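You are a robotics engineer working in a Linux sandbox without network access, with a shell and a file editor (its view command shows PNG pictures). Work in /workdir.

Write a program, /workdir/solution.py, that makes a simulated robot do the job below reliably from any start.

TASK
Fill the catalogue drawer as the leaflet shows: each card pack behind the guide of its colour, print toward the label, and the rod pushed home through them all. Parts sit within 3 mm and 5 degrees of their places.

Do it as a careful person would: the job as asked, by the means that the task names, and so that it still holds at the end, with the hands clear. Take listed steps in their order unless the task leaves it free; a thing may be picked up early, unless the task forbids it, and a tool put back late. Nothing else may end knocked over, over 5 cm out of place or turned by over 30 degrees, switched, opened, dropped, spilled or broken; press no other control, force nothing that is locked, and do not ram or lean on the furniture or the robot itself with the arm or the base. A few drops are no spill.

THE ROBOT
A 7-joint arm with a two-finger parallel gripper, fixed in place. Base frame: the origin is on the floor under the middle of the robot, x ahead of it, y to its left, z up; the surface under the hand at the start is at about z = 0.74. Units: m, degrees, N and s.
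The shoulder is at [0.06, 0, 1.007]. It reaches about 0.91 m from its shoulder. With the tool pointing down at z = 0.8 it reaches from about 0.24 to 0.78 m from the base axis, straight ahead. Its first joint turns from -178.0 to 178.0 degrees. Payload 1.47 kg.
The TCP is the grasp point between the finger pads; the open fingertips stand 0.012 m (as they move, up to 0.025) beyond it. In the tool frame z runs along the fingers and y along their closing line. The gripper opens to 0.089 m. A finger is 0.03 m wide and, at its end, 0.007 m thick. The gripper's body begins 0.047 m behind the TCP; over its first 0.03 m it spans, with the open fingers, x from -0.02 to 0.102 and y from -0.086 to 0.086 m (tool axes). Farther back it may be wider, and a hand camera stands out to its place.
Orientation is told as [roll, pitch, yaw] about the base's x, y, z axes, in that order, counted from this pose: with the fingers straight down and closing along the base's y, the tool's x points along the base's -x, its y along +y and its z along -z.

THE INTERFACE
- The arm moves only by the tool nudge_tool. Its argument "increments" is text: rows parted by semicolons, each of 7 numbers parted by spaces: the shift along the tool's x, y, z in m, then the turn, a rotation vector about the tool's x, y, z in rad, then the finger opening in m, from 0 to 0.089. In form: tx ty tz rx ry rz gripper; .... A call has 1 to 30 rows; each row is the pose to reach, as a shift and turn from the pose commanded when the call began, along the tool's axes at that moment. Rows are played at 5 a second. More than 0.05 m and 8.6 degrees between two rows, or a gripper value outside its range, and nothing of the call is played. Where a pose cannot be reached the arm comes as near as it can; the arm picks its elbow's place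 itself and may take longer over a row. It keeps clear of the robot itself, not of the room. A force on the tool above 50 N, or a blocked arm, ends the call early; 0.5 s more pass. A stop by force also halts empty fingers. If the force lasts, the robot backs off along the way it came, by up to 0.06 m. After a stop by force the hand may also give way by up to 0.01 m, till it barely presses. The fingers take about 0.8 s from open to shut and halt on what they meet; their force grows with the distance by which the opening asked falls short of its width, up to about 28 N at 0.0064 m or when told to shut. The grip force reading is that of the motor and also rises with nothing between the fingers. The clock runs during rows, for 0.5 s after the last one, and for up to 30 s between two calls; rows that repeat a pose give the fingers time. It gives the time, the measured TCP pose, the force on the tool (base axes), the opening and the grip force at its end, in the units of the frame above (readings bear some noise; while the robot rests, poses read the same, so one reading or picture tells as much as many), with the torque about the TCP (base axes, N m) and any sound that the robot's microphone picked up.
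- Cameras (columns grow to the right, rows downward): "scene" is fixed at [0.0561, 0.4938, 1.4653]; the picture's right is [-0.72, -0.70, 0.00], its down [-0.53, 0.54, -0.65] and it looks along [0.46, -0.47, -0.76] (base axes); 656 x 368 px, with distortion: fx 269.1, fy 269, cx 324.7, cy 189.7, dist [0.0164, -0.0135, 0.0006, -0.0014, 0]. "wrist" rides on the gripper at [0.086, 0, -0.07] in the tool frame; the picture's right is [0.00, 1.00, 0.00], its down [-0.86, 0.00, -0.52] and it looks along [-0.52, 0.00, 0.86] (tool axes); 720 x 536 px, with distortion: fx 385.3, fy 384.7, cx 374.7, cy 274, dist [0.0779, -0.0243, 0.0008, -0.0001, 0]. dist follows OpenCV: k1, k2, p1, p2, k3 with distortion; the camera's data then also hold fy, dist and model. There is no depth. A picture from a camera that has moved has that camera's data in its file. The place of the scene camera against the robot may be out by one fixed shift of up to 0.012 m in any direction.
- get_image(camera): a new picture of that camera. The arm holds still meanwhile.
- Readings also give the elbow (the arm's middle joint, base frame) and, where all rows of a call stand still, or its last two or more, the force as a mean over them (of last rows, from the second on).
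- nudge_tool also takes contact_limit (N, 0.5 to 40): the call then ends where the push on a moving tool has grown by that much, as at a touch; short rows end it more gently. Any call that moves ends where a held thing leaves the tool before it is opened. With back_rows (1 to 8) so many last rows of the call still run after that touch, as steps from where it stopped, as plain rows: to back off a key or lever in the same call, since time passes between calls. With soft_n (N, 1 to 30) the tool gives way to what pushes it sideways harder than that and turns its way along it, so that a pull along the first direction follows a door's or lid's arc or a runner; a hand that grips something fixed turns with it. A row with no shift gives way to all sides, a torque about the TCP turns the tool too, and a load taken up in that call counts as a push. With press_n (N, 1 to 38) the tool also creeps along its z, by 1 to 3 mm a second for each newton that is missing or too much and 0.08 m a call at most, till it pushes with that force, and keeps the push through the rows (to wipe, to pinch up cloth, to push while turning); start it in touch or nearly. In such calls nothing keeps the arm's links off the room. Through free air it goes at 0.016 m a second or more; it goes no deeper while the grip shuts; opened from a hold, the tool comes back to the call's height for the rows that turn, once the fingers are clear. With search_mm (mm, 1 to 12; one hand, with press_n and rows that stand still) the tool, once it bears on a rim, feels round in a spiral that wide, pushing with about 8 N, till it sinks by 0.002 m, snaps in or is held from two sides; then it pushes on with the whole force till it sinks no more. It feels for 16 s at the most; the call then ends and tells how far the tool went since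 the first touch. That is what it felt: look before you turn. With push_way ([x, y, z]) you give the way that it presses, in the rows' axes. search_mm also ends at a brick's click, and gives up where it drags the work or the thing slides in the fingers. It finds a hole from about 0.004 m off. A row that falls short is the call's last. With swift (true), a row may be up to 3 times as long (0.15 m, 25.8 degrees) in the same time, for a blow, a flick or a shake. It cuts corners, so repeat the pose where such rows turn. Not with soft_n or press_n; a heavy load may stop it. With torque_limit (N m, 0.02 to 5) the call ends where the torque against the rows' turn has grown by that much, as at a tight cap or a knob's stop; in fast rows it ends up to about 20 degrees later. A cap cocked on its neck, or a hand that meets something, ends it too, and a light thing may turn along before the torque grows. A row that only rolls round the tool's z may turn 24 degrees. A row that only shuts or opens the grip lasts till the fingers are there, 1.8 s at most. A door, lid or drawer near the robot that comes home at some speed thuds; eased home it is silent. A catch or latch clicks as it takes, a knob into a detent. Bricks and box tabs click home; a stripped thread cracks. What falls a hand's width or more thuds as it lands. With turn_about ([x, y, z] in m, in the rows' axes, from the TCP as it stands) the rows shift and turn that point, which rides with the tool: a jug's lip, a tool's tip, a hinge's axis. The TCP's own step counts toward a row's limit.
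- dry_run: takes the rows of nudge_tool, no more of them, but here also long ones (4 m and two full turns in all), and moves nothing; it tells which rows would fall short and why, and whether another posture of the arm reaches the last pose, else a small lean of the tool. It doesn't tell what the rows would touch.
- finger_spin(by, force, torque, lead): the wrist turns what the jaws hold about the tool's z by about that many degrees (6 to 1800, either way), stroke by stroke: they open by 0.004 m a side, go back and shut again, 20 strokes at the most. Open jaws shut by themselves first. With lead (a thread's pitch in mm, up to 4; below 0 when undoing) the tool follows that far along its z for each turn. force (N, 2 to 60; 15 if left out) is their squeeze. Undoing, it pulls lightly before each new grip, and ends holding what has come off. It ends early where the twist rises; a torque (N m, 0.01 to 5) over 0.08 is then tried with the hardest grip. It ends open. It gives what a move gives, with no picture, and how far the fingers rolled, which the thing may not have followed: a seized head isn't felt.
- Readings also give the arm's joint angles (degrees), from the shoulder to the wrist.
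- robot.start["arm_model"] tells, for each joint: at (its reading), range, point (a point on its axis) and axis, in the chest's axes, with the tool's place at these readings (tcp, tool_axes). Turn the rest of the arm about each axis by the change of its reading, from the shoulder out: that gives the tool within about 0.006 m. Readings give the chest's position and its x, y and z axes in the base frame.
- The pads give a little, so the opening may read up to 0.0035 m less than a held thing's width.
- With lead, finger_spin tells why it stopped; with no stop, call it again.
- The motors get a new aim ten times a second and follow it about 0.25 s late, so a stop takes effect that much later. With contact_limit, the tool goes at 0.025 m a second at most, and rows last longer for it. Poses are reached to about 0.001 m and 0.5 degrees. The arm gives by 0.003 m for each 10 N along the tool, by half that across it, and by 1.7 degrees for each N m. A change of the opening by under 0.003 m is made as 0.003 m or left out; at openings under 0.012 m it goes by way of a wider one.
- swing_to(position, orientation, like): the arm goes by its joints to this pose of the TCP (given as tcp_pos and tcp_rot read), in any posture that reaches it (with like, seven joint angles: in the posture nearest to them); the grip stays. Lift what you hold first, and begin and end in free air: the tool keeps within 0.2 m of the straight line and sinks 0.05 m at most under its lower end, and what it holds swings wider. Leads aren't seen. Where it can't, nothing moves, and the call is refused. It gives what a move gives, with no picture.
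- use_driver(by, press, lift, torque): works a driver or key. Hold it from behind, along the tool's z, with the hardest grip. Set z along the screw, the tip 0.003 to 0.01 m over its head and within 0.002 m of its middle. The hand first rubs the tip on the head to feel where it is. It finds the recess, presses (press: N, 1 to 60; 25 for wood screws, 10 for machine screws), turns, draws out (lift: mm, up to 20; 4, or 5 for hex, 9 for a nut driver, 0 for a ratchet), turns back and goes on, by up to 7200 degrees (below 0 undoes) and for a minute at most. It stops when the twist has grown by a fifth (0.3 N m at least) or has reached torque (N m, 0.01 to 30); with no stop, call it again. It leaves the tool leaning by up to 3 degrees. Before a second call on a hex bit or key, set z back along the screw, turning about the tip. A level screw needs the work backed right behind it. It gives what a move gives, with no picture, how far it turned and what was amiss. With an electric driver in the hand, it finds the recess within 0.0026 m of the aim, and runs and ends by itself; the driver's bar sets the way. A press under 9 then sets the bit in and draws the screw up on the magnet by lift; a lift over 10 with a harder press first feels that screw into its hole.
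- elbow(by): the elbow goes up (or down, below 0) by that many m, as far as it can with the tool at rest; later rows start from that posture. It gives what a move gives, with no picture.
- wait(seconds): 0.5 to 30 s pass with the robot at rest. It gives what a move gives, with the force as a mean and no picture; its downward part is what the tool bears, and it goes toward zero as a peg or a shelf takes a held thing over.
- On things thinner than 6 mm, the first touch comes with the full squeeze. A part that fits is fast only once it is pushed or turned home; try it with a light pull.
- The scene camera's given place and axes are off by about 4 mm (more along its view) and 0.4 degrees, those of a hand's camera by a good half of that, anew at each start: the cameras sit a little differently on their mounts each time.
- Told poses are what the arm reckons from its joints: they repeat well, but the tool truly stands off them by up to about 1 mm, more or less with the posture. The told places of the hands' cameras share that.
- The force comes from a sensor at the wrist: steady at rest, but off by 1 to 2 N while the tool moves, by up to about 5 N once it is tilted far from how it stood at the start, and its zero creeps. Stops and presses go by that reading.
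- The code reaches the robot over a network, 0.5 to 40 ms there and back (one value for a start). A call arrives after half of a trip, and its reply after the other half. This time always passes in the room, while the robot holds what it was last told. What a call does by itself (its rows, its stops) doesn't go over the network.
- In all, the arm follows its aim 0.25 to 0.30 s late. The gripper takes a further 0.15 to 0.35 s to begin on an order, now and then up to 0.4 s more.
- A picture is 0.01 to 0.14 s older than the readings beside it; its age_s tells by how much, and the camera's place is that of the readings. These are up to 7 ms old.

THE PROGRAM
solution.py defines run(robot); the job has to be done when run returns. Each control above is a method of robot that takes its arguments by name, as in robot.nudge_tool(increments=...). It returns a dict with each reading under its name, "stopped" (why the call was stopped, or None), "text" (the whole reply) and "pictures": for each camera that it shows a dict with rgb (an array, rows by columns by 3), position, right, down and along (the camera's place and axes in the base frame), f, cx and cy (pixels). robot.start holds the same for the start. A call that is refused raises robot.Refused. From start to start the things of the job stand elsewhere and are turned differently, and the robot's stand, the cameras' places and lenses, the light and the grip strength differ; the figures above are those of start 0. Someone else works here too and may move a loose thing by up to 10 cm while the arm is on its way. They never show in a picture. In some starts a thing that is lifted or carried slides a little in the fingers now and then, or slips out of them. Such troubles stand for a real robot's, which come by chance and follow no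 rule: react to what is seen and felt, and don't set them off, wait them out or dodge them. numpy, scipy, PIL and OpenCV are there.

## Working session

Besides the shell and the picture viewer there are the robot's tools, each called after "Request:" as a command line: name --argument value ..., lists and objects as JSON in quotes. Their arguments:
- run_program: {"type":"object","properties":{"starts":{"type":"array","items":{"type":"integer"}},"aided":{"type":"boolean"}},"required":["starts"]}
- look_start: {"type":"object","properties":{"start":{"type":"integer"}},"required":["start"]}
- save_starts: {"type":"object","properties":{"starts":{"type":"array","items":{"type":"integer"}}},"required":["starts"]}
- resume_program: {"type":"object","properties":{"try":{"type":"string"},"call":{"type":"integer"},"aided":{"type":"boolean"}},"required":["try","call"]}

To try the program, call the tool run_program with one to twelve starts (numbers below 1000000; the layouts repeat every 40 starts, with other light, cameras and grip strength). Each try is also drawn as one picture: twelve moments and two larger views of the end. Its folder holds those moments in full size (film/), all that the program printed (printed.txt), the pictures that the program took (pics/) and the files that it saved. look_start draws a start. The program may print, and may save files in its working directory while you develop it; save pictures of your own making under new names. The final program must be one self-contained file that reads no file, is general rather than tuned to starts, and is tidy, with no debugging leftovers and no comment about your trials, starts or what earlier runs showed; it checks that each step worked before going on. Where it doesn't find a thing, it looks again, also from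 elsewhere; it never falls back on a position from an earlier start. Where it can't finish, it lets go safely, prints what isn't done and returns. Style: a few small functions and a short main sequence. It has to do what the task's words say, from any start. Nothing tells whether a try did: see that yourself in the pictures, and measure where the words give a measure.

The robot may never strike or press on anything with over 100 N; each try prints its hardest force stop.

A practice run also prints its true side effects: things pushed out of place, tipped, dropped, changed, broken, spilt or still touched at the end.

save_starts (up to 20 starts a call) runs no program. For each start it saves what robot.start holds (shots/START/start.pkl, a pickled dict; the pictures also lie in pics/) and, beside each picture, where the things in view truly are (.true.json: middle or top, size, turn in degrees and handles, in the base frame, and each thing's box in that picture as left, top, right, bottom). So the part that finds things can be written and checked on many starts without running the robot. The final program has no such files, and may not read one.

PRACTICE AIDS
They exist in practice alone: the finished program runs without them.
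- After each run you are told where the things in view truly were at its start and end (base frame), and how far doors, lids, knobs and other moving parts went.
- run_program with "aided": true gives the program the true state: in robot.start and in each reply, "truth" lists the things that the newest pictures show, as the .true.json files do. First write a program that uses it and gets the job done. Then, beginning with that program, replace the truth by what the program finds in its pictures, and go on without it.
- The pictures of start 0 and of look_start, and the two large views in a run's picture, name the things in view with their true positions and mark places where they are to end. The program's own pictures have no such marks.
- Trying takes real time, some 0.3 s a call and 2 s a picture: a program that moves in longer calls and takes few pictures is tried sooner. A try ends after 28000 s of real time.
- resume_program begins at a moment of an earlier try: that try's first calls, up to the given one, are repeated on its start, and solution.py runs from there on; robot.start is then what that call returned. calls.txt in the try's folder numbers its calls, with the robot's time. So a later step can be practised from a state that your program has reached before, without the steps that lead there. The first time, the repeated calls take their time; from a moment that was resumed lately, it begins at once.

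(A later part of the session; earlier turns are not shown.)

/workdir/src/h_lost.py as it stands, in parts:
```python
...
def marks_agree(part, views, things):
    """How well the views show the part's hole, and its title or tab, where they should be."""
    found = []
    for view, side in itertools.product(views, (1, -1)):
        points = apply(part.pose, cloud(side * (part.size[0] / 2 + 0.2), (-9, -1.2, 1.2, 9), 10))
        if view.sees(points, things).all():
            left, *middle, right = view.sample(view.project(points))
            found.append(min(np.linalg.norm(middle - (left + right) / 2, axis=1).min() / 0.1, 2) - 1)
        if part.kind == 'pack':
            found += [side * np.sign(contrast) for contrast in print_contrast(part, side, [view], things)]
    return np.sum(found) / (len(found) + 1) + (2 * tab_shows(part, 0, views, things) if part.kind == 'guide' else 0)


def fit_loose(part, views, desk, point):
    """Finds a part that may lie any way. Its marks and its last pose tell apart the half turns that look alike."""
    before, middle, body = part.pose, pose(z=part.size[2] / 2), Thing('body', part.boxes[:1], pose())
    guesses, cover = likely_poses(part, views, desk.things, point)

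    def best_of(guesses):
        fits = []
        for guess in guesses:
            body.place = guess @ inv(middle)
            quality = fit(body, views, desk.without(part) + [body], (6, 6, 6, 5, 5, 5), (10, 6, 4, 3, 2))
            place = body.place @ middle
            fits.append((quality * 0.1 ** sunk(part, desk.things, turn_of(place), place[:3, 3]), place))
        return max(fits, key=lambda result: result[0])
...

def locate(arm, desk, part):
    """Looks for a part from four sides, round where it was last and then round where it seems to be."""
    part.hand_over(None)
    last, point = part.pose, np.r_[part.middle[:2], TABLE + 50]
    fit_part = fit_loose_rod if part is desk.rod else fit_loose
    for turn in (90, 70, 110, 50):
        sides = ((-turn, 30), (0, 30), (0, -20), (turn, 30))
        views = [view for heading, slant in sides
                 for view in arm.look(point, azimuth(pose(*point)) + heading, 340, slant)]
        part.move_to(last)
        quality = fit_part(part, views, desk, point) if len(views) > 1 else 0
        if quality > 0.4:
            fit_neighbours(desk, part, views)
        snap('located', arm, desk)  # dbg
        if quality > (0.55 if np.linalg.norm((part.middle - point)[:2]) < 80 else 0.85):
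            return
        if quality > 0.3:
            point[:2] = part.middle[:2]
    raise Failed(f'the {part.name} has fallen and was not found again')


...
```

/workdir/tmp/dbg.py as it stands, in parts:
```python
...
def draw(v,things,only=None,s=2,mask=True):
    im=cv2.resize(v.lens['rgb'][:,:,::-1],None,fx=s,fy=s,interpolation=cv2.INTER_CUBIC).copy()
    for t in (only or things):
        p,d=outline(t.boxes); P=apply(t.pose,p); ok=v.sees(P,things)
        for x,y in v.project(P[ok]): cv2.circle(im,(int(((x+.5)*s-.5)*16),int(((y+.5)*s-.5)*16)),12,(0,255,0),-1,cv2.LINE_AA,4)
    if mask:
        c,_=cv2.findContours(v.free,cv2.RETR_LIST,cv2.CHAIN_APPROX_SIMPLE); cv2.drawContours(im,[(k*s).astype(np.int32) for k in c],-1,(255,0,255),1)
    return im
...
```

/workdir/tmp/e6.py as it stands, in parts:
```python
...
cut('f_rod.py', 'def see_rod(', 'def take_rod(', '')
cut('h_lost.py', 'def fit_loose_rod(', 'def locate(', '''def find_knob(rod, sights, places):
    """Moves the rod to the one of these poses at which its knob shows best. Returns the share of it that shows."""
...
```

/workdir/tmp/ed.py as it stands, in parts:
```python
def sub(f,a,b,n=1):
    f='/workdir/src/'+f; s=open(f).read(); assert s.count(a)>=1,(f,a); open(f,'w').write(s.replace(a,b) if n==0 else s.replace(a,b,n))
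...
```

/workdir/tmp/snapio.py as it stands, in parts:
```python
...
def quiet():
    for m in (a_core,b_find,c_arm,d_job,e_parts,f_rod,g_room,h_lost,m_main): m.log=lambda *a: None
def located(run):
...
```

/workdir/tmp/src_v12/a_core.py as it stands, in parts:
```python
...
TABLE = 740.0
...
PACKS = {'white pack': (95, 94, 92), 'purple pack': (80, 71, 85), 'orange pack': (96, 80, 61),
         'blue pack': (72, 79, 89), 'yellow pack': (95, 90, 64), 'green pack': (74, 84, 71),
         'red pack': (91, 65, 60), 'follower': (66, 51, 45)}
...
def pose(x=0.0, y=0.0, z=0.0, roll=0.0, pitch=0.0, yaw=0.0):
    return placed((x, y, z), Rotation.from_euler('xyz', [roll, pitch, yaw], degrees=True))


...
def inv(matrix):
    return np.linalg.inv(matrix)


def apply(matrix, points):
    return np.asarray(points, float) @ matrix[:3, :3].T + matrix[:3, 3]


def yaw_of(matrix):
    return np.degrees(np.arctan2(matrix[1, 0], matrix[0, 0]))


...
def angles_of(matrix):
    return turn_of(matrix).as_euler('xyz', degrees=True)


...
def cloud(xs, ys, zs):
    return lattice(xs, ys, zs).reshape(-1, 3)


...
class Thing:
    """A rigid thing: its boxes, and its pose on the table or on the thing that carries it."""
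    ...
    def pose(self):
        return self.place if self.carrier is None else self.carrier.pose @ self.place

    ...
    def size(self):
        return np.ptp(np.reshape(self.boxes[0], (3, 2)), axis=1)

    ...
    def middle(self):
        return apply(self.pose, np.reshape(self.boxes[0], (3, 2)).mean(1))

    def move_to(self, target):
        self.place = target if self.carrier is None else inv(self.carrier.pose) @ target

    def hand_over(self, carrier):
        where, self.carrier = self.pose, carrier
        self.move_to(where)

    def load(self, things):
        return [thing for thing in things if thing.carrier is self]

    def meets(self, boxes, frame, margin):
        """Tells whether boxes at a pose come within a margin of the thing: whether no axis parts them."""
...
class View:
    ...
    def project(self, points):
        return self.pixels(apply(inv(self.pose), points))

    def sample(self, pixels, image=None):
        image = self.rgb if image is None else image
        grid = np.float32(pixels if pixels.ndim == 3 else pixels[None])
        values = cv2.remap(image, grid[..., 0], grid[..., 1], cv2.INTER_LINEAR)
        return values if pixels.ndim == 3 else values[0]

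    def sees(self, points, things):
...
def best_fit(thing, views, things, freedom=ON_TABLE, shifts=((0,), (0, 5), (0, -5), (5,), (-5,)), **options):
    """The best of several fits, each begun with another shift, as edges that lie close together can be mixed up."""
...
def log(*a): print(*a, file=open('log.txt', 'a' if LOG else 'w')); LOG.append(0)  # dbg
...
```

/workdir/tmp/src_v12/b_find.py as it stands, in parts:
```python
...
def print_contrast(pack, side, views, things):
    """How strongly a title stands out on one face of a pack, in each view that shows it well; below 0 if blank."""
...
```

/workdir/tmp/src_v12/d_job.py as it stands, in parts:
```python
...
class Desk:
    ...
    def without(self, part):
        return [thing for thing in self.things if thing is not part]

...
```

```bash
cd /workdir; grep -n "def print_contrast" -A22 src/*.py; cat tmp/snapio.py; cat tmp/t85.py; cat tmp/t67.py
```

```text
src/b_find.py:77:def print_contrast(pack, side, views, things):
src/b_find.py-78-    """How strongly a title stands out on one face of a pack, in each view that shows it well; below 0 if blank."""
src/b_find.py-79-    patch = lattice(12.2 * side, side * np.arange(-54, -10), np.arange(53, 74))[0]
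src/b_find.py-80-    points, contrasts = apply(pack.pose, patch), []
src/b_find.py-81-    for view in views:
src/b_find.py-82-        eye = apply(inv(pack.pose), view.pose[:3, 3]) - (0, 0, 60)
src/b_find.py-83-        if side * eye[0] > 0.3 * np.linalg.norm(eye) and view.sees(points.reshape(-1, 3), things).all():
src/b_find.py-84-            face = view.sample(view.project(points)).mean(2)
src/b_find.py-85-            upward, along = face.mean(0), face[:, 9:-6].mean(1)
src/b_find.py-86-            paper = np.minimum(np.maximum.accumulate(upward), np.maximum.accumulate(upward[::-1])[::-1])
src/b_find.py-87-            contrasts.append(((paper - upward).max() + np.abs(np.diff(along, 2)).mean()) / face.mean() - 0.018)
src/b_find.py-88-    return contrasts
src/b_find.py-89-
src/b_find.py-90-
src/b_find.py-91-def name_parts(parts, views, things, palette):
src/b_find.py-92-    """Gives each part the name and shape that go with its colour. Returns the worst colour error."""
src/b_find.py-93-    colours = [colour_of(part, views, things) for part in parts]
src/b_find.py-94-    ratios = np.log(colours)[:, None] - np.log(list(palette.values()))
src/b_find.py-95-    ratios -= ratios.mean((0, 1))
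src/b_find.py-96-    errors = np.linalg.norm(ratios - 0.7 * ratios.mean(2, keepdims=True), axis=2)
src/b_find.py-97-    rows, columns = linear_sum_assignment(errors)
src/b_find.py-98-    for part, colour, column in zip(parts, colours, columns):
src/b_find.py-99-        part.name, part.colour = list(palette)[column], colour
from dbg import *
from m_main import *
import a_core,b_find,c_arm,d_job,e_parts,f_rod,g_room,h_lost,m_main,time,glob
def quiet():
    for m in (a_core,b_find,c_arm,d_job,e_parts,f_rod,g_room,h_lost,m_main): m.log=lambda *a: None
def located(run):
    P=pics(run); S=pickle.load(open(f'/workdir/runs/{run}/snaps.pkl','rb')); C=pickle.load(open(f'/workdir/runs/{run}/colours.pkl','rb'))
    names=[' '.join(l.split()[1:3]) if l.split()[2] in('guide','pack') else l.split()[1] for l in open(f'/workdir/runs/{run}/log.txt') if l.startswith('LOCATED')]
    for k,i in enumerate(n for n,s in enumerate(S) if s[0]=='located'):
        def get(i=i,k=k):
            desk,tag,count,mount,tool,width=load_desk(run,i,Desk)
            for t in desk.things: t.colour=C.get(t.name)
            V=[View(P[c],mount,width) for c in range(count-3,count+1)]; at=lambda v:v.told[:3,3]+v.told[:3,2]*340
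            return desk,desk.part(names[k]),[v for v in V if np.linalg.norm(at(v)-at(V[-1]))<25]
        yield get
class R: pass
def arm_of(run):
    r=R(); r.start=pickle.load(open(f'/workdir/shots/{int(run[9:])%40}/start.pkl','rb')); return Arm(r)
from t67 import *
M=float(sys.argv[1])
def one(s):
    run,k,name=s[:3]; arm,desk,part=load(run,k,name); part.margin=M; tag=f'{run[1:3]}_{run[9:]}:{k}'
    if plan_grip(arm,desk,part): return tag+' direct'
    G=[g for g in loose_grips(part) if can_take(arm,desk,part,*g[:2])]; good=good_stances(arm,desk,part) if G else []; p=G and plan_turn(arm,desk,part,good)
    n=[int(sum(g[1]==w for g in G)) for w in (part.size[0],45,part.size[2])]
    r=('turn' if any(np.allclose(p[2],g[0]) for g in good) else 'detour')+' %d w%d'%(abs(angles_of(p[2])[1]),p[1]) if p else 'NONE'
    return f'{tag} {name[-5:]} g{len(good)} {n} {r}'
if __name__=='__main__':
    S=[s for s in pickle.load(open('none2.pkl','rb')) if s[0]!='046_start255']+[('055_start270',0,'purple pack')]
    if len(sys.argv)>2: S=[s for s in S if f'{s[0][9:]}:{s[1]}' in sys.argv[2:]]
    with Pool(2) as p: Rs=p.map(one,S,1)
    for k in ('direct','turn','detour','NONE'): print('; '.join(r for r in Rs if k in r)); print()
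import os; os.environ['OMP_NUM_THREADS']='1'; os.environ['OPENBLAS_NUM_THREADS']='1'
from snapio import *
quiet(); cv2.setNumThreads(1)
from multiprocessing import Pool
loose_grips=lambda part:[*face_grips(part),*edge_grips(part)]
def load(run,k,name):
    S=pickle.load(open(f'/workdir/runs/{run}/snaps.pkl','rb')); i=[n for n,s in enumerate(S) if s[0]=='located'][k]
    desk=load_desk(run,i,Desk)[0]; return arm_of(run),desk,desk.part(name)
def one(s):
    run,k,name,q0,pen=s; arm,desk,part=load(run,k,name); t=time.time()
    if plan_grip(arm,desk,part): return 'direct',0
    good=good_stances(arm,desk,part); p=plan_turn(arm,desk,part,good)
    if p: return ('turn' if any(np.allclose(p[2],g[0]) for g in good) else 'detour')+(' %d'%abs(angles_of(p[2])[1]))+name[-5:],round(time.time()-t)
    return 'NONE %d %d'%(len(good),sum(can_take(arm,desk,part,*g[:2]) for g in loose_grips(part))),round(time.time()-t)
if __name__=='__main__':
    S=[s for s in pickle.load(open('set.pkl','rb')) if s[3]>0.66 and not s[4]]
    if len(sys.argv)>1: S=[s for s in S if f'{s[0][9:]}:{s[1]}' in sys.argv[1:]]
    with Pool(2) as p: Rs=p.map(one,S,1)
    import collections; print(collections.Counter(r[0] for r in Rs),max(r[1] for r in Rs))
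    for kind in ('detour','NONE'): print(kind,'; '.join(f'{s[0][1:3]}_{s[0][9:]}:{s[1]} {s[2][-5:]} {r[0][5:] if kind=="NONE" else ""}' for s,r in zip(S,Rs) if r[0].startswith(kind)))
    pickle.dump([s for s,r in zip(S,Rs) if r[0].startswith('NONE')],open('none.pkl','wb'))
```

```bash
cd /workdir/tmp; cat > t90.py <<'E'
from snapio import *
quiet()
run='077_start1'; L=list(located(run)); ims=[]
for k in (12,13):
    desk,part,views=L[k]()
    print(k,[ (side,np.round(print_contrast(part,side,views,desk.things),3).tolist()) for side in (1,-1)])
    for v in views:
        im=draw(v,desk.things,[part],s=1,mask=False)
        c=np.clip(v.project(part.middle[None])[0],(130,110),(590,426)).astype(int); ims.append(im[c[1]-110:c[1]+110,c[0]-130:c[0]+130])
    while len(ims)%4: ims.append(ims[0]*0)
cv2.imwrite('a.png',np.vstack([np.hstack(ims[i:i+4]) for i in range(0,len(ims),4)]))
E
python t90.py
```

```text
12 [(1, []), (-1, [-0.01600000075995922, -0.017000000923871994, -0.014999999664723873, -0.014999999664723873])]
13 [(1, [-0.014000000432133675]), (-1, [-0.010999999940395355])]
```

View /workdir/tmp/a.png

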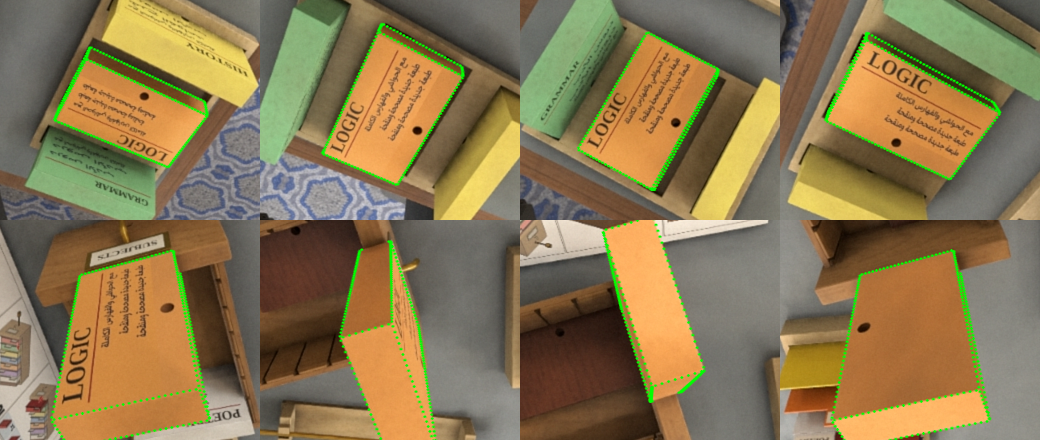

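```bash
cd /workdir/tmp; cat > t91.py <<'E'
from snapio import *
quiet()
run='077_start1'; L=list(located(run)); ims=[]
for k in (12,13):
    desk,part,views=L[k](); middle=pose(z=37.5); best=part.pose@middle
    for turn in (pose(), pose(roll=180), pose(pitch=180), pose(yaw=180)):
        part.move_to(best@turn@inv(middle)); H=[]
        for view, side in itertools.product(views, (1, -1)):
            points = apply(part.pose, cloud(side * (part.size[0] / 2 + 0.2), (-9, -1.2, 1.2, 9), 10))
            if view.sees(points, desk.things).all():
                left, *m, right = view.sample(view.project(points))
                H.append(round(float(np.linalg.norm(m - (left + right) / 2, axis=1).min()),2))
        print(k,round(marks_agree(part,views,desk.things),2),H,[ (side,[round(float(c),3) for c in print_contrast(part,side,views,desk.things)]) for side in (1,-1)])
E
python t91.py; sed -n '/^class View/,/^def /p' ../src/a_core.py | head -70
```

```text
12 0.88 [0.19, 0.2, 0.2, 0.23] [(1, []), (-1, [-0.016, -0.017, -0.015, -0.015])]
12 0.0 [0.69, 0.91, 0.7, 0.72] [(1, []), (-1, [0.156, 0.158, 0.205, 0.208])]
12 0.89 [0.69, 0.91, 0.7, 0.72] [(1, [0.156, 0.158, 0.205, 0.208]), (-1, [])]
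12 -0.01 [0.19, 0.2, 0.2, 0.23] [(1, [-0.016, -0.017, -0.015, -0.015]), (-1, [])]
13 -0.22 [0.19, 0.05, 0.01, 0.0] [(1, [-0.014]), (-1, [-0.011])]
13 -0.08 [0.43, 0.14, 0.0, 0.6] [(1, [-0.016]), (-1, [0.303])]
13 0.49 [0.43, 0.14, 0.0, 0.6] [(1, [0.303]), (-1, [-0.016])]
13 -0.22 [0.19, 0.05, 0.01, 0.0] [(1, [-0.011]), (-1, [-0.014])]
class View:
    """A picture of the wrist camera. The mount is the camera's error on the hand, shared by all views."""

    def __init__(self, picture, mount, opening=89.0):
        self.rgb = cv2.GaussianBlur(np.sqrt(picture['rgb'].astype(np.float32) / 255), (0, 0), 0.8)
        self.told = np.eye(4)
        self.told[:3] = np.column_stack([picture['right'], picture['down'], picture['along'],
                                         1000 * np.array(picture['position'])])
        self.lens, self.mount = picture, mount
        self.free = np.zeros(self.rgb.shape[:2], np.uint8)
        self.free[4:-4, 4:-4] = 1
        for side in (-1, 1):
            inner, outer = side * (opening / 2 - 3), side * (opening / 2 + 14)
            corners = [(x, y, z) for x in (-18, 18) for y, z in
                       ((inner, 28 - 0.0018 * opening ** 2), (outer, 28 - 0.0018 * opening ** 2),
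                        (inner, -35), (outer + side * 22, -35))]
            pixels = self.pixels(apply(inv(pose(*CAMERA)), corners))
            cv2.fillConvexPoly(self.free, cv2.convexHull(pixels.astype(np.int32)), 0)

    @property
    def pose(self):
        return self.told @ pose(*self.mount)

    def pixels(self, local):
        k1, k2, p1, p2, _ = self.lens['dist']
        x, y = (np.clip(local[..., i] / np.maximum(local[..., 2], 1), -1.5, 1.5) for i in (0, 1))
        r = x * x + y * y
        radial = 1 + k1 * r + k2 * r * r
        return np.stack([(x * radial + 2 * p1 * x * y + p2 * (r + 2 * x * x)) * self.lens['f'] + self.lens['cx'],
                         (y * radial + 2 * p2 * x * y + p1 * (r + 2 * y * y)) * self.lens['fy'] + self.lens['cy']], -1)

    def project(self, points):
        return self.pixels(apply(inv(self.pose), points))

    def sample(self, pixels, image=None):
        image = self.rgb if image is None else image
        grid = np.float32(pixels if pixels.ndim == 3 else pixels[None])
        values = cv2.remap(image, grid[..., 0], grid[..., 1], cv2.INTER_LINEAR)
        return values if pixels.ndim == 3 else values[0]

    def sees(self, points, things):
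        seen = self.sample(self.project(points), self.free) > 0
        for thing in things:
            back = inv(thing.pose)
            eye = apply(back, self.pose[:3, 3])
            seen[seen] = ranges(thing.solid, eye, apply(back, points[seen]) - eye) > 1
        return seen


def match_edges(view, points, directions, reach):
```

```bash
cd /workdir/tmp; sed -i 's/    for k,get in enumerate(L):/    if len(L)!=len(Q): return out\n    for k,get in enumerate(L):/' t92.py; time python t92.py
cat > t93.py <<'E'
import pickle,numpy as np
R=pickle.load(open('marks.pkl','rb'))
def old(H,P,T):
    f=[min(h[:2].min()/0.1,2)-1 for h in H]+[s*np.sign(c) for s,c in P]; return sum(f)/(len(f)+1)+2*T
def mk(n,cap,w):
    def new(H,P,T):
        f=[np.clip(np.log2(h[:n].min()/0.1+1e-6),-1,cap) for h in H]+[s*(w if c>0 else -1) for s,c in P]; return sum(f)/(len(f)+1)+2*T
    return new
for kind in ('pack','follower','guide'):
    S=[r for r in R if r[2].endswith(kind) and r[3]>0.66]; print(kind,len(S))
    for nm,f in (('old',old),('2,3,1',mk(2,3,1)),('4,3,1',mk(4,3,1)),('2,3,2',mk(2,3,2)),('4,3,2',mk(4,3,2))):
        M=[];D=[]
        for run,k,name,q,X in S:
            s=np.array([f(*x) for x in X]); o=np.array([old(*x) for x in X])
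            if kind=='follower': s,o=s[:2],o[:2]
            M.append(np.sort(s)[-1]-np.sort(s)[-2])
            if s.argmax()!=o.argmax() and M[-1]>1e-3: D.append(f'{run[1:3]}_{run[9:]}:{k} {M[-1]:.1f}')
        print('  ',nm,np.percentile(M,(2,5,10,25,50)).round(2),(np.array(M)<0.3).sum(),D)
E
python t93.py
```

```text
125 656
pack 154
   old [0.   0.   0.   0.   0.57] 43 []
   2,3,1 [0.   0.   0.   0.   0.62] 42 []
   4,3,1 [0.   0.   0.   0.   0.57] 45 []
   2,3,2 [0.   0.   0.   0.   0.86] 42 []
   4,3,2 [0.   0.   0.   0.   0.86] 45 []
follower 37
   old [0.73 0.75 0.88 1.24 1.5 ] 0 []
   2,3,1 [0.8  0.84 1.07 2.11 2.33] 0 []
   4,3,1 [0.8  0.84 0.98 1.87 2.23] 0 []
   2,3,2 [0.8  0.84 1.07 2.11 2.33] 0 []
   4,3,2 [0.8  0.84 0.98 1.87 2.23] 0 []
guide 426
   old [0.   0.   0.   0.01 0.75] 135 []
   2,3,1 [0.   0.   0.   0.01 0.75] 135 []
   4,3,1 [0.   0.   0.   0.01 0.75] 135 []
   2,3,2 [0.   0.   0.   0.01 0.75] 135 []
   4,3,2 [0.   0.   0.   0.01 0.75] 135 []
real	1m7.935s
user	2m4.203s
sys	0m4.602s
```

```bash
cd /workdir/tmp; cat >> t93.py <<'E'
print()
f=mk(2,3,2)
for run,k,name,q,X in R:
    s=np.array([f(*x) for x in X]); o=np.array([old(*x) for x in X])
    if s.max()>s[0]+0.1 and not name.endswith('guide'): print(f'{run[1:3]}_{run[9:]}:{k}',name,q,o.round(1),s.round(1))
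print([f'{run[1:3]}_{run[9:]}:{k} {q} {max(old(*x) for x in X)-old(*X[0]):.1f} {max(f(*x) for x in X)-f(*X[0]):.1f}' for run,k,name,q,X in R if name.endswith('guide') and max(f(*x) for x in X)>f(*X[0])+0.1 and run>'050'])
import collections
# hole contrast: chosen vs opposite end
for kind in ('pack','follower','guide'):
    a=[h[:2].min() for r in R if r[2].endswith(kind) and r[3]>0.7 for h in r[4][0][0]]; b=[h[:2].min() for r in R if r[2].endswith(kind) and r[3]>0.7 for h in r[4][1][0]]
    print(kind,np.percentile(a,(5,25,50,75)).round(2),np.percentile(b,(50,75,90,97)).round(2))
E
python t93.py | tail -n +19
```

```text
42_205:24 red pack 0.96 [ 0.2  0.1  0.9 -0.2] [ 0.1  0.7  2.2 -0.1]
42_205:25 red pack 0.92 [0.  0.  0.9 0. ] [-0.2  0.3  2.1  0.2]
42_205:26 red pack 0.93 [ 0.5  0.   0.9 -0.3] [ 0.6  0.3  2.1 -0.3]
42_205:27 red pack 0.95 [ 0.4  0.   0.9 -0.5] [ 0.3  0.3  2.1 -0.6]
42_205:28 red pack 0.96 [-0.3  0.   0.9  0.2] [-0.6  0.1  1.9  0.5]
45_244:6 blue pack 0.85 [ 0.1  0.2  0.8 -0.7] [ 0.   0.4  1.7 -0.9]
69_272:1 orange pack 0.96 [-0.2 -0.4 -0.4  0.4] [-0.3 -0.5 -0.5  0.6]
77_1:12 orange pack 0.77 [ 0.9  0.   0.9 -0. ] [0.9 0.4 2.2 0. ]
77_1:13 orange pack 0.84 [-0.2 -0.1  0.5 -0.2] [-0.3  0.2  1.  -0.3]
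['55_266:9 0.92 0.3 0.3']
pack [0.01 0.06 0.28 0.54] [0.01 0.05 0.14 0.61]
follower [0.1  0.35 0.41 0.52] [0.01 0.01 0.01 0.02]
guide [0.03 0.17 0.29 0.52] [0.   0.01 0.01 0.02]
```

```bash
cd /workdir/tmp; cat > t94.py <<'E'
from snapio import *
quiet(); ims=[]
for arg in sys.argv[1:]:
    r,k=arg.split(':'); run='0%s_start%s'%tuple(r.split('_')); desk,part,views=list(located(run))[int(k)]()
    if part.kind=='pack': print(arg,[ (side,[round(float(c),3) for c in print_contrast(part,side,views,desk.things)]) for side in (1,-1)])
    for v in views:
        im=draw(v,desk.things,[t for t in desk.things if t is part or t.name in PACKS and t.carrier is None],s=1,mask=False)
        c=np.clip(v.project(part.middle[None])[0],(130,110),(590,426)).astype(int); ims.append(im[c[1]-110:c[1]+110,c[0]-130:c[0]+130])
    while len(ims)%4: ims.append(ims[0]*0)
cv2.imwrite('a.png',np.vstack([np.hstack(ims[i:i+4]) for i in range(0,len(ims),4)]))
E
python t94.py 69_272:1 45_244:6; grep -n "orange pack" ../runs/069_start272/log.txt | cut -c1-150 | tail -n +2| head
```

```text
69_272:1 [(1, [-0.015]), (-1, [0.133])]
45_244:6 [(1, []), (-1, [-0.012, -0.008, -0.013])]
101:orange pack grip [  0. -44.  61.] [180.   0.  90.] t 428.7
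106:LOCATED orange pack 0.96 0.4 [508.8 282.7 751.7] [-5.4 -0.1 95.1]
107:orange pack grip [  0. -44.  61.] [180.   0.  90.] t 464.0
```

View /workdir/tmp/a.png

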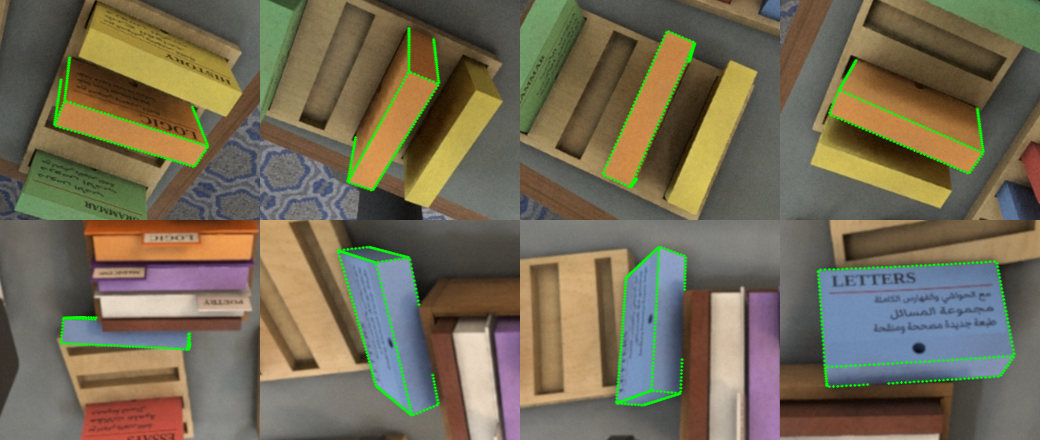

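```bash
cd /workdir; grep -n "^print\|AGAIN\|FAILED\|LOCATED" runs/069_start272/log.txt | cut -c1-150 | head -20; cat runs/069_start272/printed.txt | tail -3; ls -d runs/*_start272; grep -h "^print" runs/07[0-5]*_start272/log.txt; sed -n 99,134p src/b_find.py; diff <(sed -n '/^def print_contrast/,/^def name_parts/p' runs/069_start272/solution.py) <(sed -n '/^def print_contrast/,/^def name_parts/p' src/b_find.py) | head -30
```

```text
14:print 0.095 0.088
15:print 0.044 0.083
20:AGAIN drawer 0.78 [0.6 0.2] -0.2
44:LOCATED white guide 0.8 0.17 [ 711.2 -119.6  786.5] [ 28.7  10.3 -79.2]
104:FAILED a part slipped out of the fingers
106:LOCATED orange pack 0.96 0.4 [508.8 282.7 751.7] [-5.4 -0.1 95.1]
154:FAILED a part slipped out of the fingers
155:LOCATED yellow pack 0.98 0.37 [507.3 227.8 745.5] [  0.    0.  -85.3]
The drawer is filled and the rod is home.
runs/069_start272
        part.name, part.colour = list(palette)[column], colour
        if part.name == 'follower':
            part.boxes = FOLLOWER
    return errors[rows, columns].max()


def turn_round(parts):
    for part in parts:
        part.place = part.place @ pose(yaw=180)


def face_packs(stand, views, things):
    """Turns the parts of a pack stand so that their x axes point out of the printed faces. False if none shows."""
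    packs = [part for part in stand.load(things) if part.name != 'follower']
    front, back = (np.median([c for pack in packs for c in print_contrast(pack, side, views, things)] or [0])
                   for side in (1, -1))
    log('print', round(front, 3), round(back, 3))  # dbg
    if back > front:
        turn_round(stand.load(things))
    return max(front, back) > 0


def tab_shows(guide, turn, views, things):
    """The share of a tab's upper edge that the views show, with the guide turned by so much."""
    rim = Thing('tab', [(*guide.boxes[1][:4], 93.5, 94)], guide.pose @ pose(yaw=turn))
    return fit(rim, views, [thing for thing in things if thing is not guide], (1, 0, 0, 0, 0, 0), (3, 2))


def face_guides(stand, views, things):
    """Adds the tabs, and turns the guides so that their tabs are on the sides that the leaflet shows."""
    guides = stand.load(things)
    for guide in guides:
        middle = TABS[guide.name.split()[0]]
        guide.boxes = GUIDE + [(-1, 1, middle - 22.5, middle + 22.5, 75, 94)]
    if sum(tab_shows(guide, 180, views, []) - tab_shows(guide, 0, views, []) for guide in guides) > 0:
        turn_round(guides)
2c2
<     """How strongly a title stands out on one face of a pack, in each view that shows the face well."""
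---
>     """How strongly a title stands out on one face of a pack, in each view that shows it well; below 0 if blank."""
9,10c9,11
<             ink = (face[:, :4].max(1) + face[:, -4:].max(1)) / 2 - face[:, 6:-6].mean(1)
<             contrasts.append(ink.mean() / face.mean())
---
>             upward, along = face.mean(0), face[:, 9:-6].mean(1)
>             paper = np.minimum(np.maximum.accumulate(upward), np.maximum.accumulate(upward[::-1])[::-1])
>             contrasts.append(((paper - upward).max() + np.abs(np.diff(along, 2)).mean()) / face.mean() - 0.018)grep: runs/07[0-5]*_start272/log.txt: No such file or directory
```

```bash
cd /workdir/src; cat c_arm.py; sed -n '/^def best_fit/,/^def [a-z_]*(/p' a_core.py b_find.py d_job.py | head -20; sed -n '/^def fit(/,/^    for/p' a_core.py; sed -n '/^class Thing/,/^class [A-Z]/p' a_core.py | head -62
```

```text
from b_find import *


# ---------------------------------------------------------------- the arm

class Failed(Exception):
    """A step that didn't work."""


class Dropped(Failed):
    """What the fingers held has left them."""


def fingertips(x, y, z, heading, lean):
    """The tool's pose with the fingertips at a point, and both the camera and the lean toward the heading."""
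    return pose(x, y, z, 0, 180 + lean, 180 + heading) @ pose(z=-25)


def heading_of(tool):
    """The tool's heading, counted so that the last joint stays within its range."""
    return azimuth(tool) + wrap(np.degrees(np.arctan2(tool[0, 1], -tool[1, 1])) - azimuth(tool))


def between(start, end, step):
    """Poses along the straight way from one pose of the tool to another."""
    first, last = heading_of(start), heading_of(end)
    rest = [turn_of(pose(yaw=-h) @ p) for h, p in ((first, start), (last, end))]
    turn, shift = (rest[1] * rest[0].inv()).as_rotvec(), (end - start)[:3, 3]
    count = int(max(np.linalg.norm(shift) / step, (abs(last - first) + np.degrees(np.linalg.norm(turn))) / 8)) + 1
    path = []
    for share in np.arange(1, count + 1) / count:
        path.append(pose(*start[:3, 3] + share * shift, yaw=first + share * (last - first)))
        path[-1][:3, :3] = path[-1][:3, :3] @ (Rotation.from_rotvec(share * turn) * rest[0]).as_matrix()
    return path


def raised(tool, height):
    """The same pose, lifted until the fingertips are at least that high over the table."""
    return pose(z=max(TABLE + height - apply(tool, (0, 0, 25))[2], 0)) @ tool


def backed(tool, distance):
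    """The same pose, drawn back upward in the plane between the fingers."""
    up = (0, 0, 1) - tool[2, 1] * tool[:3, 1]
    return pose(*distance * up / np.linalg.norm(up)) @ tool


def drawn_in(tool):
    """The same pose, shifted to where the wrist is well within the arm's reach."""
    wrist = apply(tool, (0, 0, -250))[:2]
    return pose(*wrist * (450 / np.linalg.norm(wrist) - 1)) @ tool


class Arm:
    def __init__(self, robot):
        self.robot, self.state, self.mount = robot, robot.start, np.zeros(6)
        self.aim, self.opening, self.held = self.pose, 89.0, 0.0
        self.model = {key: np.array(value, float) for key, value in robot.start['arm_model'].items()}

    @property
    def pose(self):
        return pose(*1000 * np.array(self.state['tcp_pos']), *self.state['tcp_rot']) @ pose(pitch=180)

    @property
    def width(self):
        return 1000 * self.state['width']

    def forward(self, angles):
        """The tool's place and axes at these joint angles, and a point and the axis of each joint."""
        turns = Rotation.from_rotvec(self.model['axis'] * (angles - self.model['at'])[:, None], degrees=True)
        turn, shift, points, axes = np.eye(3), np.array(self.state['chest position']), [], []
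        for joint, point, axis in zip(turns.as_matrix(), self.model['point'], self.model['axis']):
            points.append(turn @ point + shift)
            axes.append(turn @ axis)
            turn, shift = turn @ joint, shift + turn @ (point - joint @ point)
        return turn @ self.model['tcp'] + shift, turn @ self.model['tool_axes'].T, np.array(points), np.array(axes)

    def posture(self, tool):
        """Joint angles for a pose of the tool, with the elbow up and a little reach to spare; or None."""
        goal = apply(pose(yaw=azimuth(tool)), (8, 0, 0)) + tool[:3, 3]
        angles = np.array([azimuth(tool), 10, 0, 110, 0, 70, azimuth(tool) - heading_of(tool)])
        for _ in range(30):
            place, turn, points, axes = self.forward(angles)
            error = np.r_[goal / 1000 - place, 0.3 * Rotation.from_matrix(tool[:3, :3] @ turn.T).as_rotvec()]
            if np.linalg.norm(error) < 0.001:
                return angles
            jacobian = np.vstack([np.cross(axes, place - points).T, 0.3 * axes.T]) * (1, 1, 0, 1, 1, 1, 1)
            change = np.degrees(jacobian.T @ np.linalg.solve(jacobian @ jacobian.T + 1e-4 * np.eye(6), error))
            angles = np.clip(angles + change * min(1, 25 / np.abs(change).max()), *(self.model['range'] + (7, -7)).T)
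        return None

    def reaches(self, *tools):
        return all(self.posture(tool) is not None for tool in tools)

    def play(self, path, **options):
        """Follows a list of poses. Returns False if the arm was stopped or fell short."""
        for first in range(0, len(path), 30):
            steps = [inv(self.aim) @ tool for tool in path[first:first + 30]]
            rows = [(*step[:3, 3] / 1000, *turn_of(step).as_rotvec(), self.opening / 1000) for step in steps]
            self.state = self.robot.nudge_tool(
                increments=';'.join(' '.join(f'{value:.6f}' for value in row) for row in rows), **options)
            self.aim = self.aim @ steps[-1]
            if self.held and self.width < (self.held + self.opening) / 2:
                log('DROPPED', str(self.state['stopped'])[:18], self.pose[:3, 3], self.state['time_s'], self.state['text'].splitlines()[-2][:14])  # dbg
                self.aim, self.held = self.pose, 0.0
                raise Dropped('a part slipped out of the fingers')
            if self.state['stopped'] or apart(self.aim, self.pose) > 8:
                log('  stop', str(self.state['stopped'])[11:34], (self.aim - self.pose)[:3, 3], self.state['force'])  # dbg
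                self.aim = self.pose
                return False
        return True

    def move(self, *goals, step=40, **options):
        legs = zip((self.aim,) + goals, goals)
        return self.play([tool for start, end in legs for tool in between(start, end, step)], **options)

    def lifted(self, tool, height):
        """The same pose lifted to a height, or nearly so at the end of the arm's reach."""
        options = [raised(tool, z) for z in range(height, min(height, CARRY) - 25, -12)]
        return next(filter(self.reaches, options), options[0])

    def travel(self, goal, height=CARRY):
        """Goes to a pose in free air by way of a safe height, and brings the elbow up again if it has strayed."""
        above = self.lifted(goal, height)
        arrived = self.move(self.lifted(self.aim, height), above) or \
            self.move(drawn_in(raised(self.aim, height)), drawn_in(above), above)
        like = self.posture(above)
        if like is not None and (not arrived or abs(self.state['joint angles'][2]) > 20):
            log('  swing', arrived, self.state['joint angles'], like)  # dbg
            with contextlib.suppress(self.robot.Refused):
                self.state = self.robot.swing_to(position=(above[:3, 3] / 1000).tolist(), like=like.tolist(),
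                                                 orientation=angles_of(above @ pose(pitch=180)).tolist())
                self.aim = above
        if not self.move(goal):
            raise Failed('the arm could not get there')
        drift = (self.pose - self.aim)[:3, 3]
        if np.linalg.norm(drift) > 1.2:
            self.aim = pose(*0.7 * drift) @ self.aim

    def grip(self, opening):
        self.opening, self.held = opening, 0.0
        self.play([self.aim] * 3)
        self.held = self.width if self.width > opening + 1 else 0.0

    def take(self, thing, grip, width):
        """Shuts the fingers at a grip on a thing, lightly if on its edges. Tells whether they hold its width."""
        self.grip(width - 3 if width > 40 else 0)
        log('   gripped', round(self.width, 1), self.state['gripper_force'], self.state['force'])  # dbg
        if not self.held or abs(self.width - width) > 1.5 + width / 30:
            return False
        error = inv(self.pose) @ thing.pose @ grip
        thing.carrier, thing.place = self, pose(error[0, 3], 0, error[2, 3], pitch=angles_of(error)[1]) @ inv(grip)
        return True

    def picture(self):
        self.count = getattr(self, 'count', 0) + 1  # dbg
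        return View(self.robot.get_image(camera='wrist')['pictures']['wrist'], self.mount, self.width)

    def look(self, point, heading=None, distance=330, slant=0):
        """Takes a picture of a point from above, or at a slant from the side of the heading."""
        heading = azimuth(pose(*point)) if heading is None else heading
        for lean in sorted((28, 20, 10, 0, 40, 50), key=lambda lean: abs(24 - slant - lean)):
            camera = pose(*point, 0, 180 + lean, 180 + heading) @ pose(0, 0, 0, *CAMERA[3:]) @ pose(z=-distance)
            if self.reaches(camera @ inv(pose(*CAMERA))):
                self.opening = self.opening if self.held else 89.0
                self.travel(camera @ inv(pose(*CAMERA)), SWING)
                return [self.picture()]
        return []
def best_fit(thing, views, things, freedom=ON_TABLE, shifts=((0,), (0, 5), (0, -5), (5,), (-5,)), **options):
    """The best of several fits, each begun with another shift, as edges that lie close together can be mixed up."""
    mount = views[0].mount
    start, mount_before, fits = thing.place, mount.copy(), []
    for shift in shifts:
        thing.place, mount[:] = start @ pose(*shift), mount_before
        fits.append((fit(thing, views, things, freedom, **options), thing.place, mount.copy()))
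        if fits[-1][0] > 0.85:
            break
    quality, thing.place, mount[:] = max(fits, key=lambda result: result[0] + 0.03 * (result is fits[0]))
    return quality
np.set_printoptions(precision=1, suppress=True, linewidth=200)  # dbg
LOG = []  # dbg
def log(*a): print(*a, file=open('log.txt', 'a' if LOG else 'w')); LOG.append(0)  # dbg
def fit(thing, views, things, freedom, reaches=(6, 4, 3, 2, 2), calibrate=False):
    """Moves a thing, with what it carries, until its edges lie on those in the views.

    freedom is how far each of its six coordinates may be off. Returns the share of edges that were found."""
    start, mount = thing.pose, views[0].mount
    points, directions = thing.edges(things)
    spread = np.r_[freedom, np.array([3, 3, 3, 0.3, 0.3, 0.3]) * calibrate]
    free, state, mount_before = np.flatnonzero(spread), np.zeros(12), mount.copy()

    def errors(values):
        frame, camera = start @ pose(*values[:6]), pose(*(mount_before + values[6:]))
        return np.concatenate([((view.pixels(apply(inv(view.told @ camera) @ frame, p)) - found) * normal).sum(1)
                               for view, p, found, normal, _ in matches])

    for reach in reaches:
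class Thing:
    """A rigid thing: its boxes, and its pose on the table or on the thing that carries it."""

    def __init__(self, name, boxes, place, carrier=None, faint=()):
        self.name, self.boxes, self.place, self.carrier, self.faint = name, boxes, place, carrier, faint
        self.colour, self.misses, self.fumbles, self.pushes, self.margin = None, 0, 0, [], 1.5

    @property
    def kind(self):
        return self.name.split()[-1]

    @property
    def solid(self):
        return [*self.boxes, *self.faint]

    @property
    def pose(self):
        return self.place if self.carrier is None else self.carrier.pose @ self.place

    @property
    def size(self):
        return np.ptp(np.reshape(self.boxes[0], (3, 2)), axis=1)

    @property
    def middle(self):
        return apply(self.pose, np.reshape(self.boxes[0], (3, 2)).mean(1))

    def move_to(self, target):
        self.place = target if self.carrier is None else inv(self.carrier.pose) @ target

    def hand_over(self, carrier):
        where, self.carrier = self.pose, carrier
        self.move_to(where)

    def load(self, things):
        return [thing for thing in things if thing.carrier is self]

    def meets(self, boxes, frame, margin):
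        """Tells whether boxes at a pose come within a margin of the thing: whether no axis parts them."""
        own, other = (np.reshape(body, (-1, 3, 2)) for body in (self.solid, boxes))
        frame = inv(self.pose) @ frame
        sides = frame[:3, :3].T
        axes = np.concatenate([np.eye(3), sides, *(sides @ CROSS)]).T
        gaps = np.abs((apply(frame, other.mean(2)) - own.mean(2)[:, None]) @ axes)
        spans = (np.ptp(own, axis=2) @ np.abs(axes))[:, None] + np.ptp(other, axis=2) @ np.abs(sides @ axes)
        return (gaps <= spans / 2 + margin * np.linalg.norm(axes, axis=0) + 1e-6).all(2).any()

    def edges(self, things):
        """The outline of the thing and of what it carries."""
        pieces = [(np.eye(4), *outline(self.boxes))] + [(t.place, *outline(t.boxes)) for t in self.load(things)]
        return (np.vstack([apply(place, points) for place, points, _ in pieces]),
                np.vstack([directions @ place[:3, :3].T for place, _, directions in pieces]))


# ---------------------------------------------------------------- vision

class View:
```

```bash
cd /workdir/src; sed -n '/^def shortening/,/^def stands_still/p' d_job.py | head -60; grep -n "^def fingers" -B8 -A24 *.py | head -5; grep -n "^PACKS\|^PACK_STAND\|^IN_THE_OPEN" -A2 *.py | cut -c1-170
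```

```text
def shortening(opening):
    """How much the fingers draw back as they open."""
    return np.interp(opening, (40, 60, 75, 89), (0, 3.6, 7.7, 13))


def fingers(opening):
    return [(-15, 15, *sorted((side * opening / 2, side * (opening / 2 + thickness))), *length - shortening(opening))
            for side in (-1, 1) for length, thickness in FINGER.items()]


def clear(tool, opening, things, but=None, margin=1.5):
    """Tells whether the hand is clear of the table and the things at this pose."""
    boxes, close = fingers(opening), [thing for thing in things if apart(thing.pose, tool) < 450]
    return lowest(HAND, tool) > TABLE + 10 and lowest(boxes, tool) > TABLE and not any(
        thing is not but and thing.meets(boxes, tool, margin) or thing.meets(HAND, tool, margin + 3.5)
        for thing in close)


# ---------------------------------------------------------------- finding things

class Desk:
    """What is known about the things on the table."""

    def __init__(self):
        self.drawer = Thing('drawer', DRAWER, pose(), faint=RIBS_AND_PULL)
        self.rest = Thing('rod rest', REST, pose())
        self.rod = Thing('rod', ROD, pose(z=32), self.rest)
        self.leaflet = Thing('leaflet', LEAFLET, pose())
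        self.stands, self.things = [], [self.drawer, self.rest, self.rod]
        for name, base, part, count, pitch in [('guide stand', GUIDE_STAND, GUIDE, 7, 36)] + \
                2 * [('pack stand', PACK_STAND, PACK, 4, 56)]:
            stand = Thing(name, base, pose())
            self.stands.append(stand)
            self.things += [stand] + [Thing('part', part, pose(pitch * (slot - (count - 1) / 2), 0, 6), stand)
                                      for slot in range(count)]

    def part(self, name):
        return next(thing for thing in self.things if thing.name == name)

    def without(self, part):
        return [thing for thing in self.things if thing is not part]

    def depth_on_table(self, point):
        """How far a point lies within the area that the things span, which is sure to be table."""
        corners = np.vstack([apply(thing.pose, outline(thing.boxes[:1])[0])
                             for thing in (self.drawer, self.rest, self.leaflet, *self.stands)])
        return cv2.pointPolygonTest(cv2.convexHull(np.float32(corners[:, :2])), point[:2].tolist(), True)


def sweep(arm, azimuths, radius):
    if azimuth(arm.pose) > np.mean(azimuths):
        azimuths = azimuths[::-1]
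    return [view for angle in azimuths
            for view in arm.look(apply(pose(yaw=angle), (radius, 0, TABLE)), distance=520)]


def close_views(arm, thing):
    """Pictures of a thing from both its ends, and for the drawer with the hand turned both ways."""
    if thing.name == 'rod rest':
        return arm.look(apply(thing.pose, (-120, 0, 30)))
d_job.py-5-FINGER = {(17, 25): 7, (-19, 17): 14, (-25, -19): 19.5, (-32, -25): 26, (-50, -32): 45}
d_job.py-6-
d_job.py-7-
d_job.py-8-def shortening(opening):
d_job.py-9-    """How much the fingers draw back as they open."""
a_core.py:27:PACK_STAND = [(-108, 108, -72, 72, 0, 18)]
a_core.py-28-GUIDE_STAND = [(-126, 126, -75.5, 75.5, 0, 26)]
a_core.py-29-ROD = [(-272, 0, -2.4, 2.4, -0.3, 0.3), (0, 20, -9, 9, -0.3, 0.3)]
--
a_core.py:36:PACKS = {'white pack': (95, 94, 92), 'purple pack': (80, 71, 85), 'orange pack': (96, 80, 61),
a_core.py-37-         'blue pack': (72, 79, 89), 'yellow pack': (95, 90, 64), 'green pack': (74, 84, 71),
a_core.py-38-         'red pack': (91, 65, 60), 'follower': (66, 51, 45)}
--
a_core.py:42:IN_THE_OPEN = {'white guide': (87, 84, 81), 'purple guide': (60, 48, 66), 'orange guide': (90, 64, 40),
a_core.py-43-               'blue guide': (46, 56, 71), 'yellow guide': (87, 78, 37), 'green guide': (56, 74, 56),
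a_core.py-44-               'red guide': (82, 47, 44), 'rod': (83, 73, 49), **PACKS}
```

```bash
cd /workdir/src; PYTHONPATH=/workdir/tmp python - <<'E'
from ed import sub
sub('h_lost.py','''            found.append(min(np.linalg.norm(middle - (left + right) / 2, axis=1).min() / 0.1, 2) - 1)
        if part.kind == 'pack':
            found += [side * np.sign(contrast) for contrast in print_contrast(part, side, [view], things)]
''','''            found.append(np.log2(np.clip(np.linalg.norm(middle - (left + right) / 2, axis=1).min() / 0.1, 0.5, 8)))
        if part.kind == 'pack':
            found += [side * (2 if contrast > 0 else -1) for contrast in print_contrast(part, side, [view], things)]
''')
sub('h_lost.py','''def locate(arm, desk, part):''','''def fit_tipped(desk, part, views):
    """Finds anew the packs beside a loose part, as it may have tipped them in their slots."""
    tilts = [(-tilt / 6, 0, abs(tilt) / 5, 0, tilt) for tilt in (0, 22, -22)]
    for pack in desk.without(part):
        if pack.name in PACKS and pack.carrier is not desk.drawer and pack.meets(part.boxes, part.pose, 90):
            before = pack.pose
            pack.move_to(pose(*before[:2, 3], TABLE + 6, yaw=yaw_of(before)))
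            quality = best_fit(pack, views, desk.without(part), (2, 1, 2, 0, 3, 0.5), tilts)
            log('   beside it', pack.name, round(quality, 2), angles_of(pack.pose)[1].round())  # dbg
            if quality > 0.55 and abs(pack.pose[2, 0] - before[2, 0]) > 0.15:
                pack.hand_over(None)
            else:
                pack.move_to(before)


def locate(arm, desk, part):''')
sub('h_lost.py','''    before, middle, body = part.pose, pose(z=part.size[2] / 2), Thing('body', part.boxes[:1], pose())
''','''    before, middle, body = part.pose, pose(z=part.size[2] / 2), Thing('body', part.boxes[:1], pose())
    fit_tipped(desk, part, views)
''')
E
cd ../tmp; cat > t95.py <<'E'
import os; os.environ['OMP_NUM_THREADS']='1'; os.environ['OPENBLAS_NUM_THREADS']='1'
from snapio import *
from multiprocessing import Pool
quiet(); cv2.setNumThreads(1)
def one(arg):
    L=[]; h_lost.log=lambda *a: L.append(' '.join(map(str,a[1:])))
    r,k=arg.split(':'); run='0%s_start%s'%tuple(r.split('_')); desk,part,views=list(located(run))[int(k)]()
    fit_loose(part,views,desk,np.r_[part.middle[:2],TABLE+50]); ims=[]
    for v in views:
        im=draw(v,desk.things,[t for t in desk.things if t is part or t.name in PACKS and t.carrier is None],s=1,mask=False)
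        c=np.clip(v.project(part.middle[None])[0],(130,110),(590,426)).astype(int); ims.append(im[c[1]-110:c[1]+110,c[0]-130:c[0]+130])
    while len(ims)%4: ims.append(ims[0]*0)
    print(arg,' | '.join(L)); return np.hstack(ims)
if __name__=='__main__':
    with Pool(2) as p: cv2.imwrite('a.png',np.vstack(p.map(one,sys.argv[1:],1)))
E
python t95.py 77_1441:0 77_13:0 77_13:-1 77_24:5
```

```text
77_1441:0 blue pack 0.75 -22.0 | red pack 0.97 0.0 | follower 0.86 0.5 [665.   188.65 755.4 ] [  0.1  -52.12 -92.44]
77_13:-1 red pack 0.96 -0.0 | purple pack 0.86 -0.0 | yellow pack 0.91 -0.0 | orange pack 0.89 23.0 | green pack 0.91 -1.0 | white pack 0.83 0.46 [388.99 286.61 755.65] [ -0.28  54.99 -90.83]
77_13:0 blue pack 0.87 -22.0 | red pack 0.97 -0.0 | follower 0.97 0.4 [656.55 157.03 754.94] [ -0.07 -52.26 -59.64]
77_24:5 follower 0.23 -23.0 | red pack 0.83 -22.0 | purple pack 0.92 0.0 | blue pack 0.92 0.49 [627.56 260.04 757.18] [  0.55 -54.85 -91.63]
```

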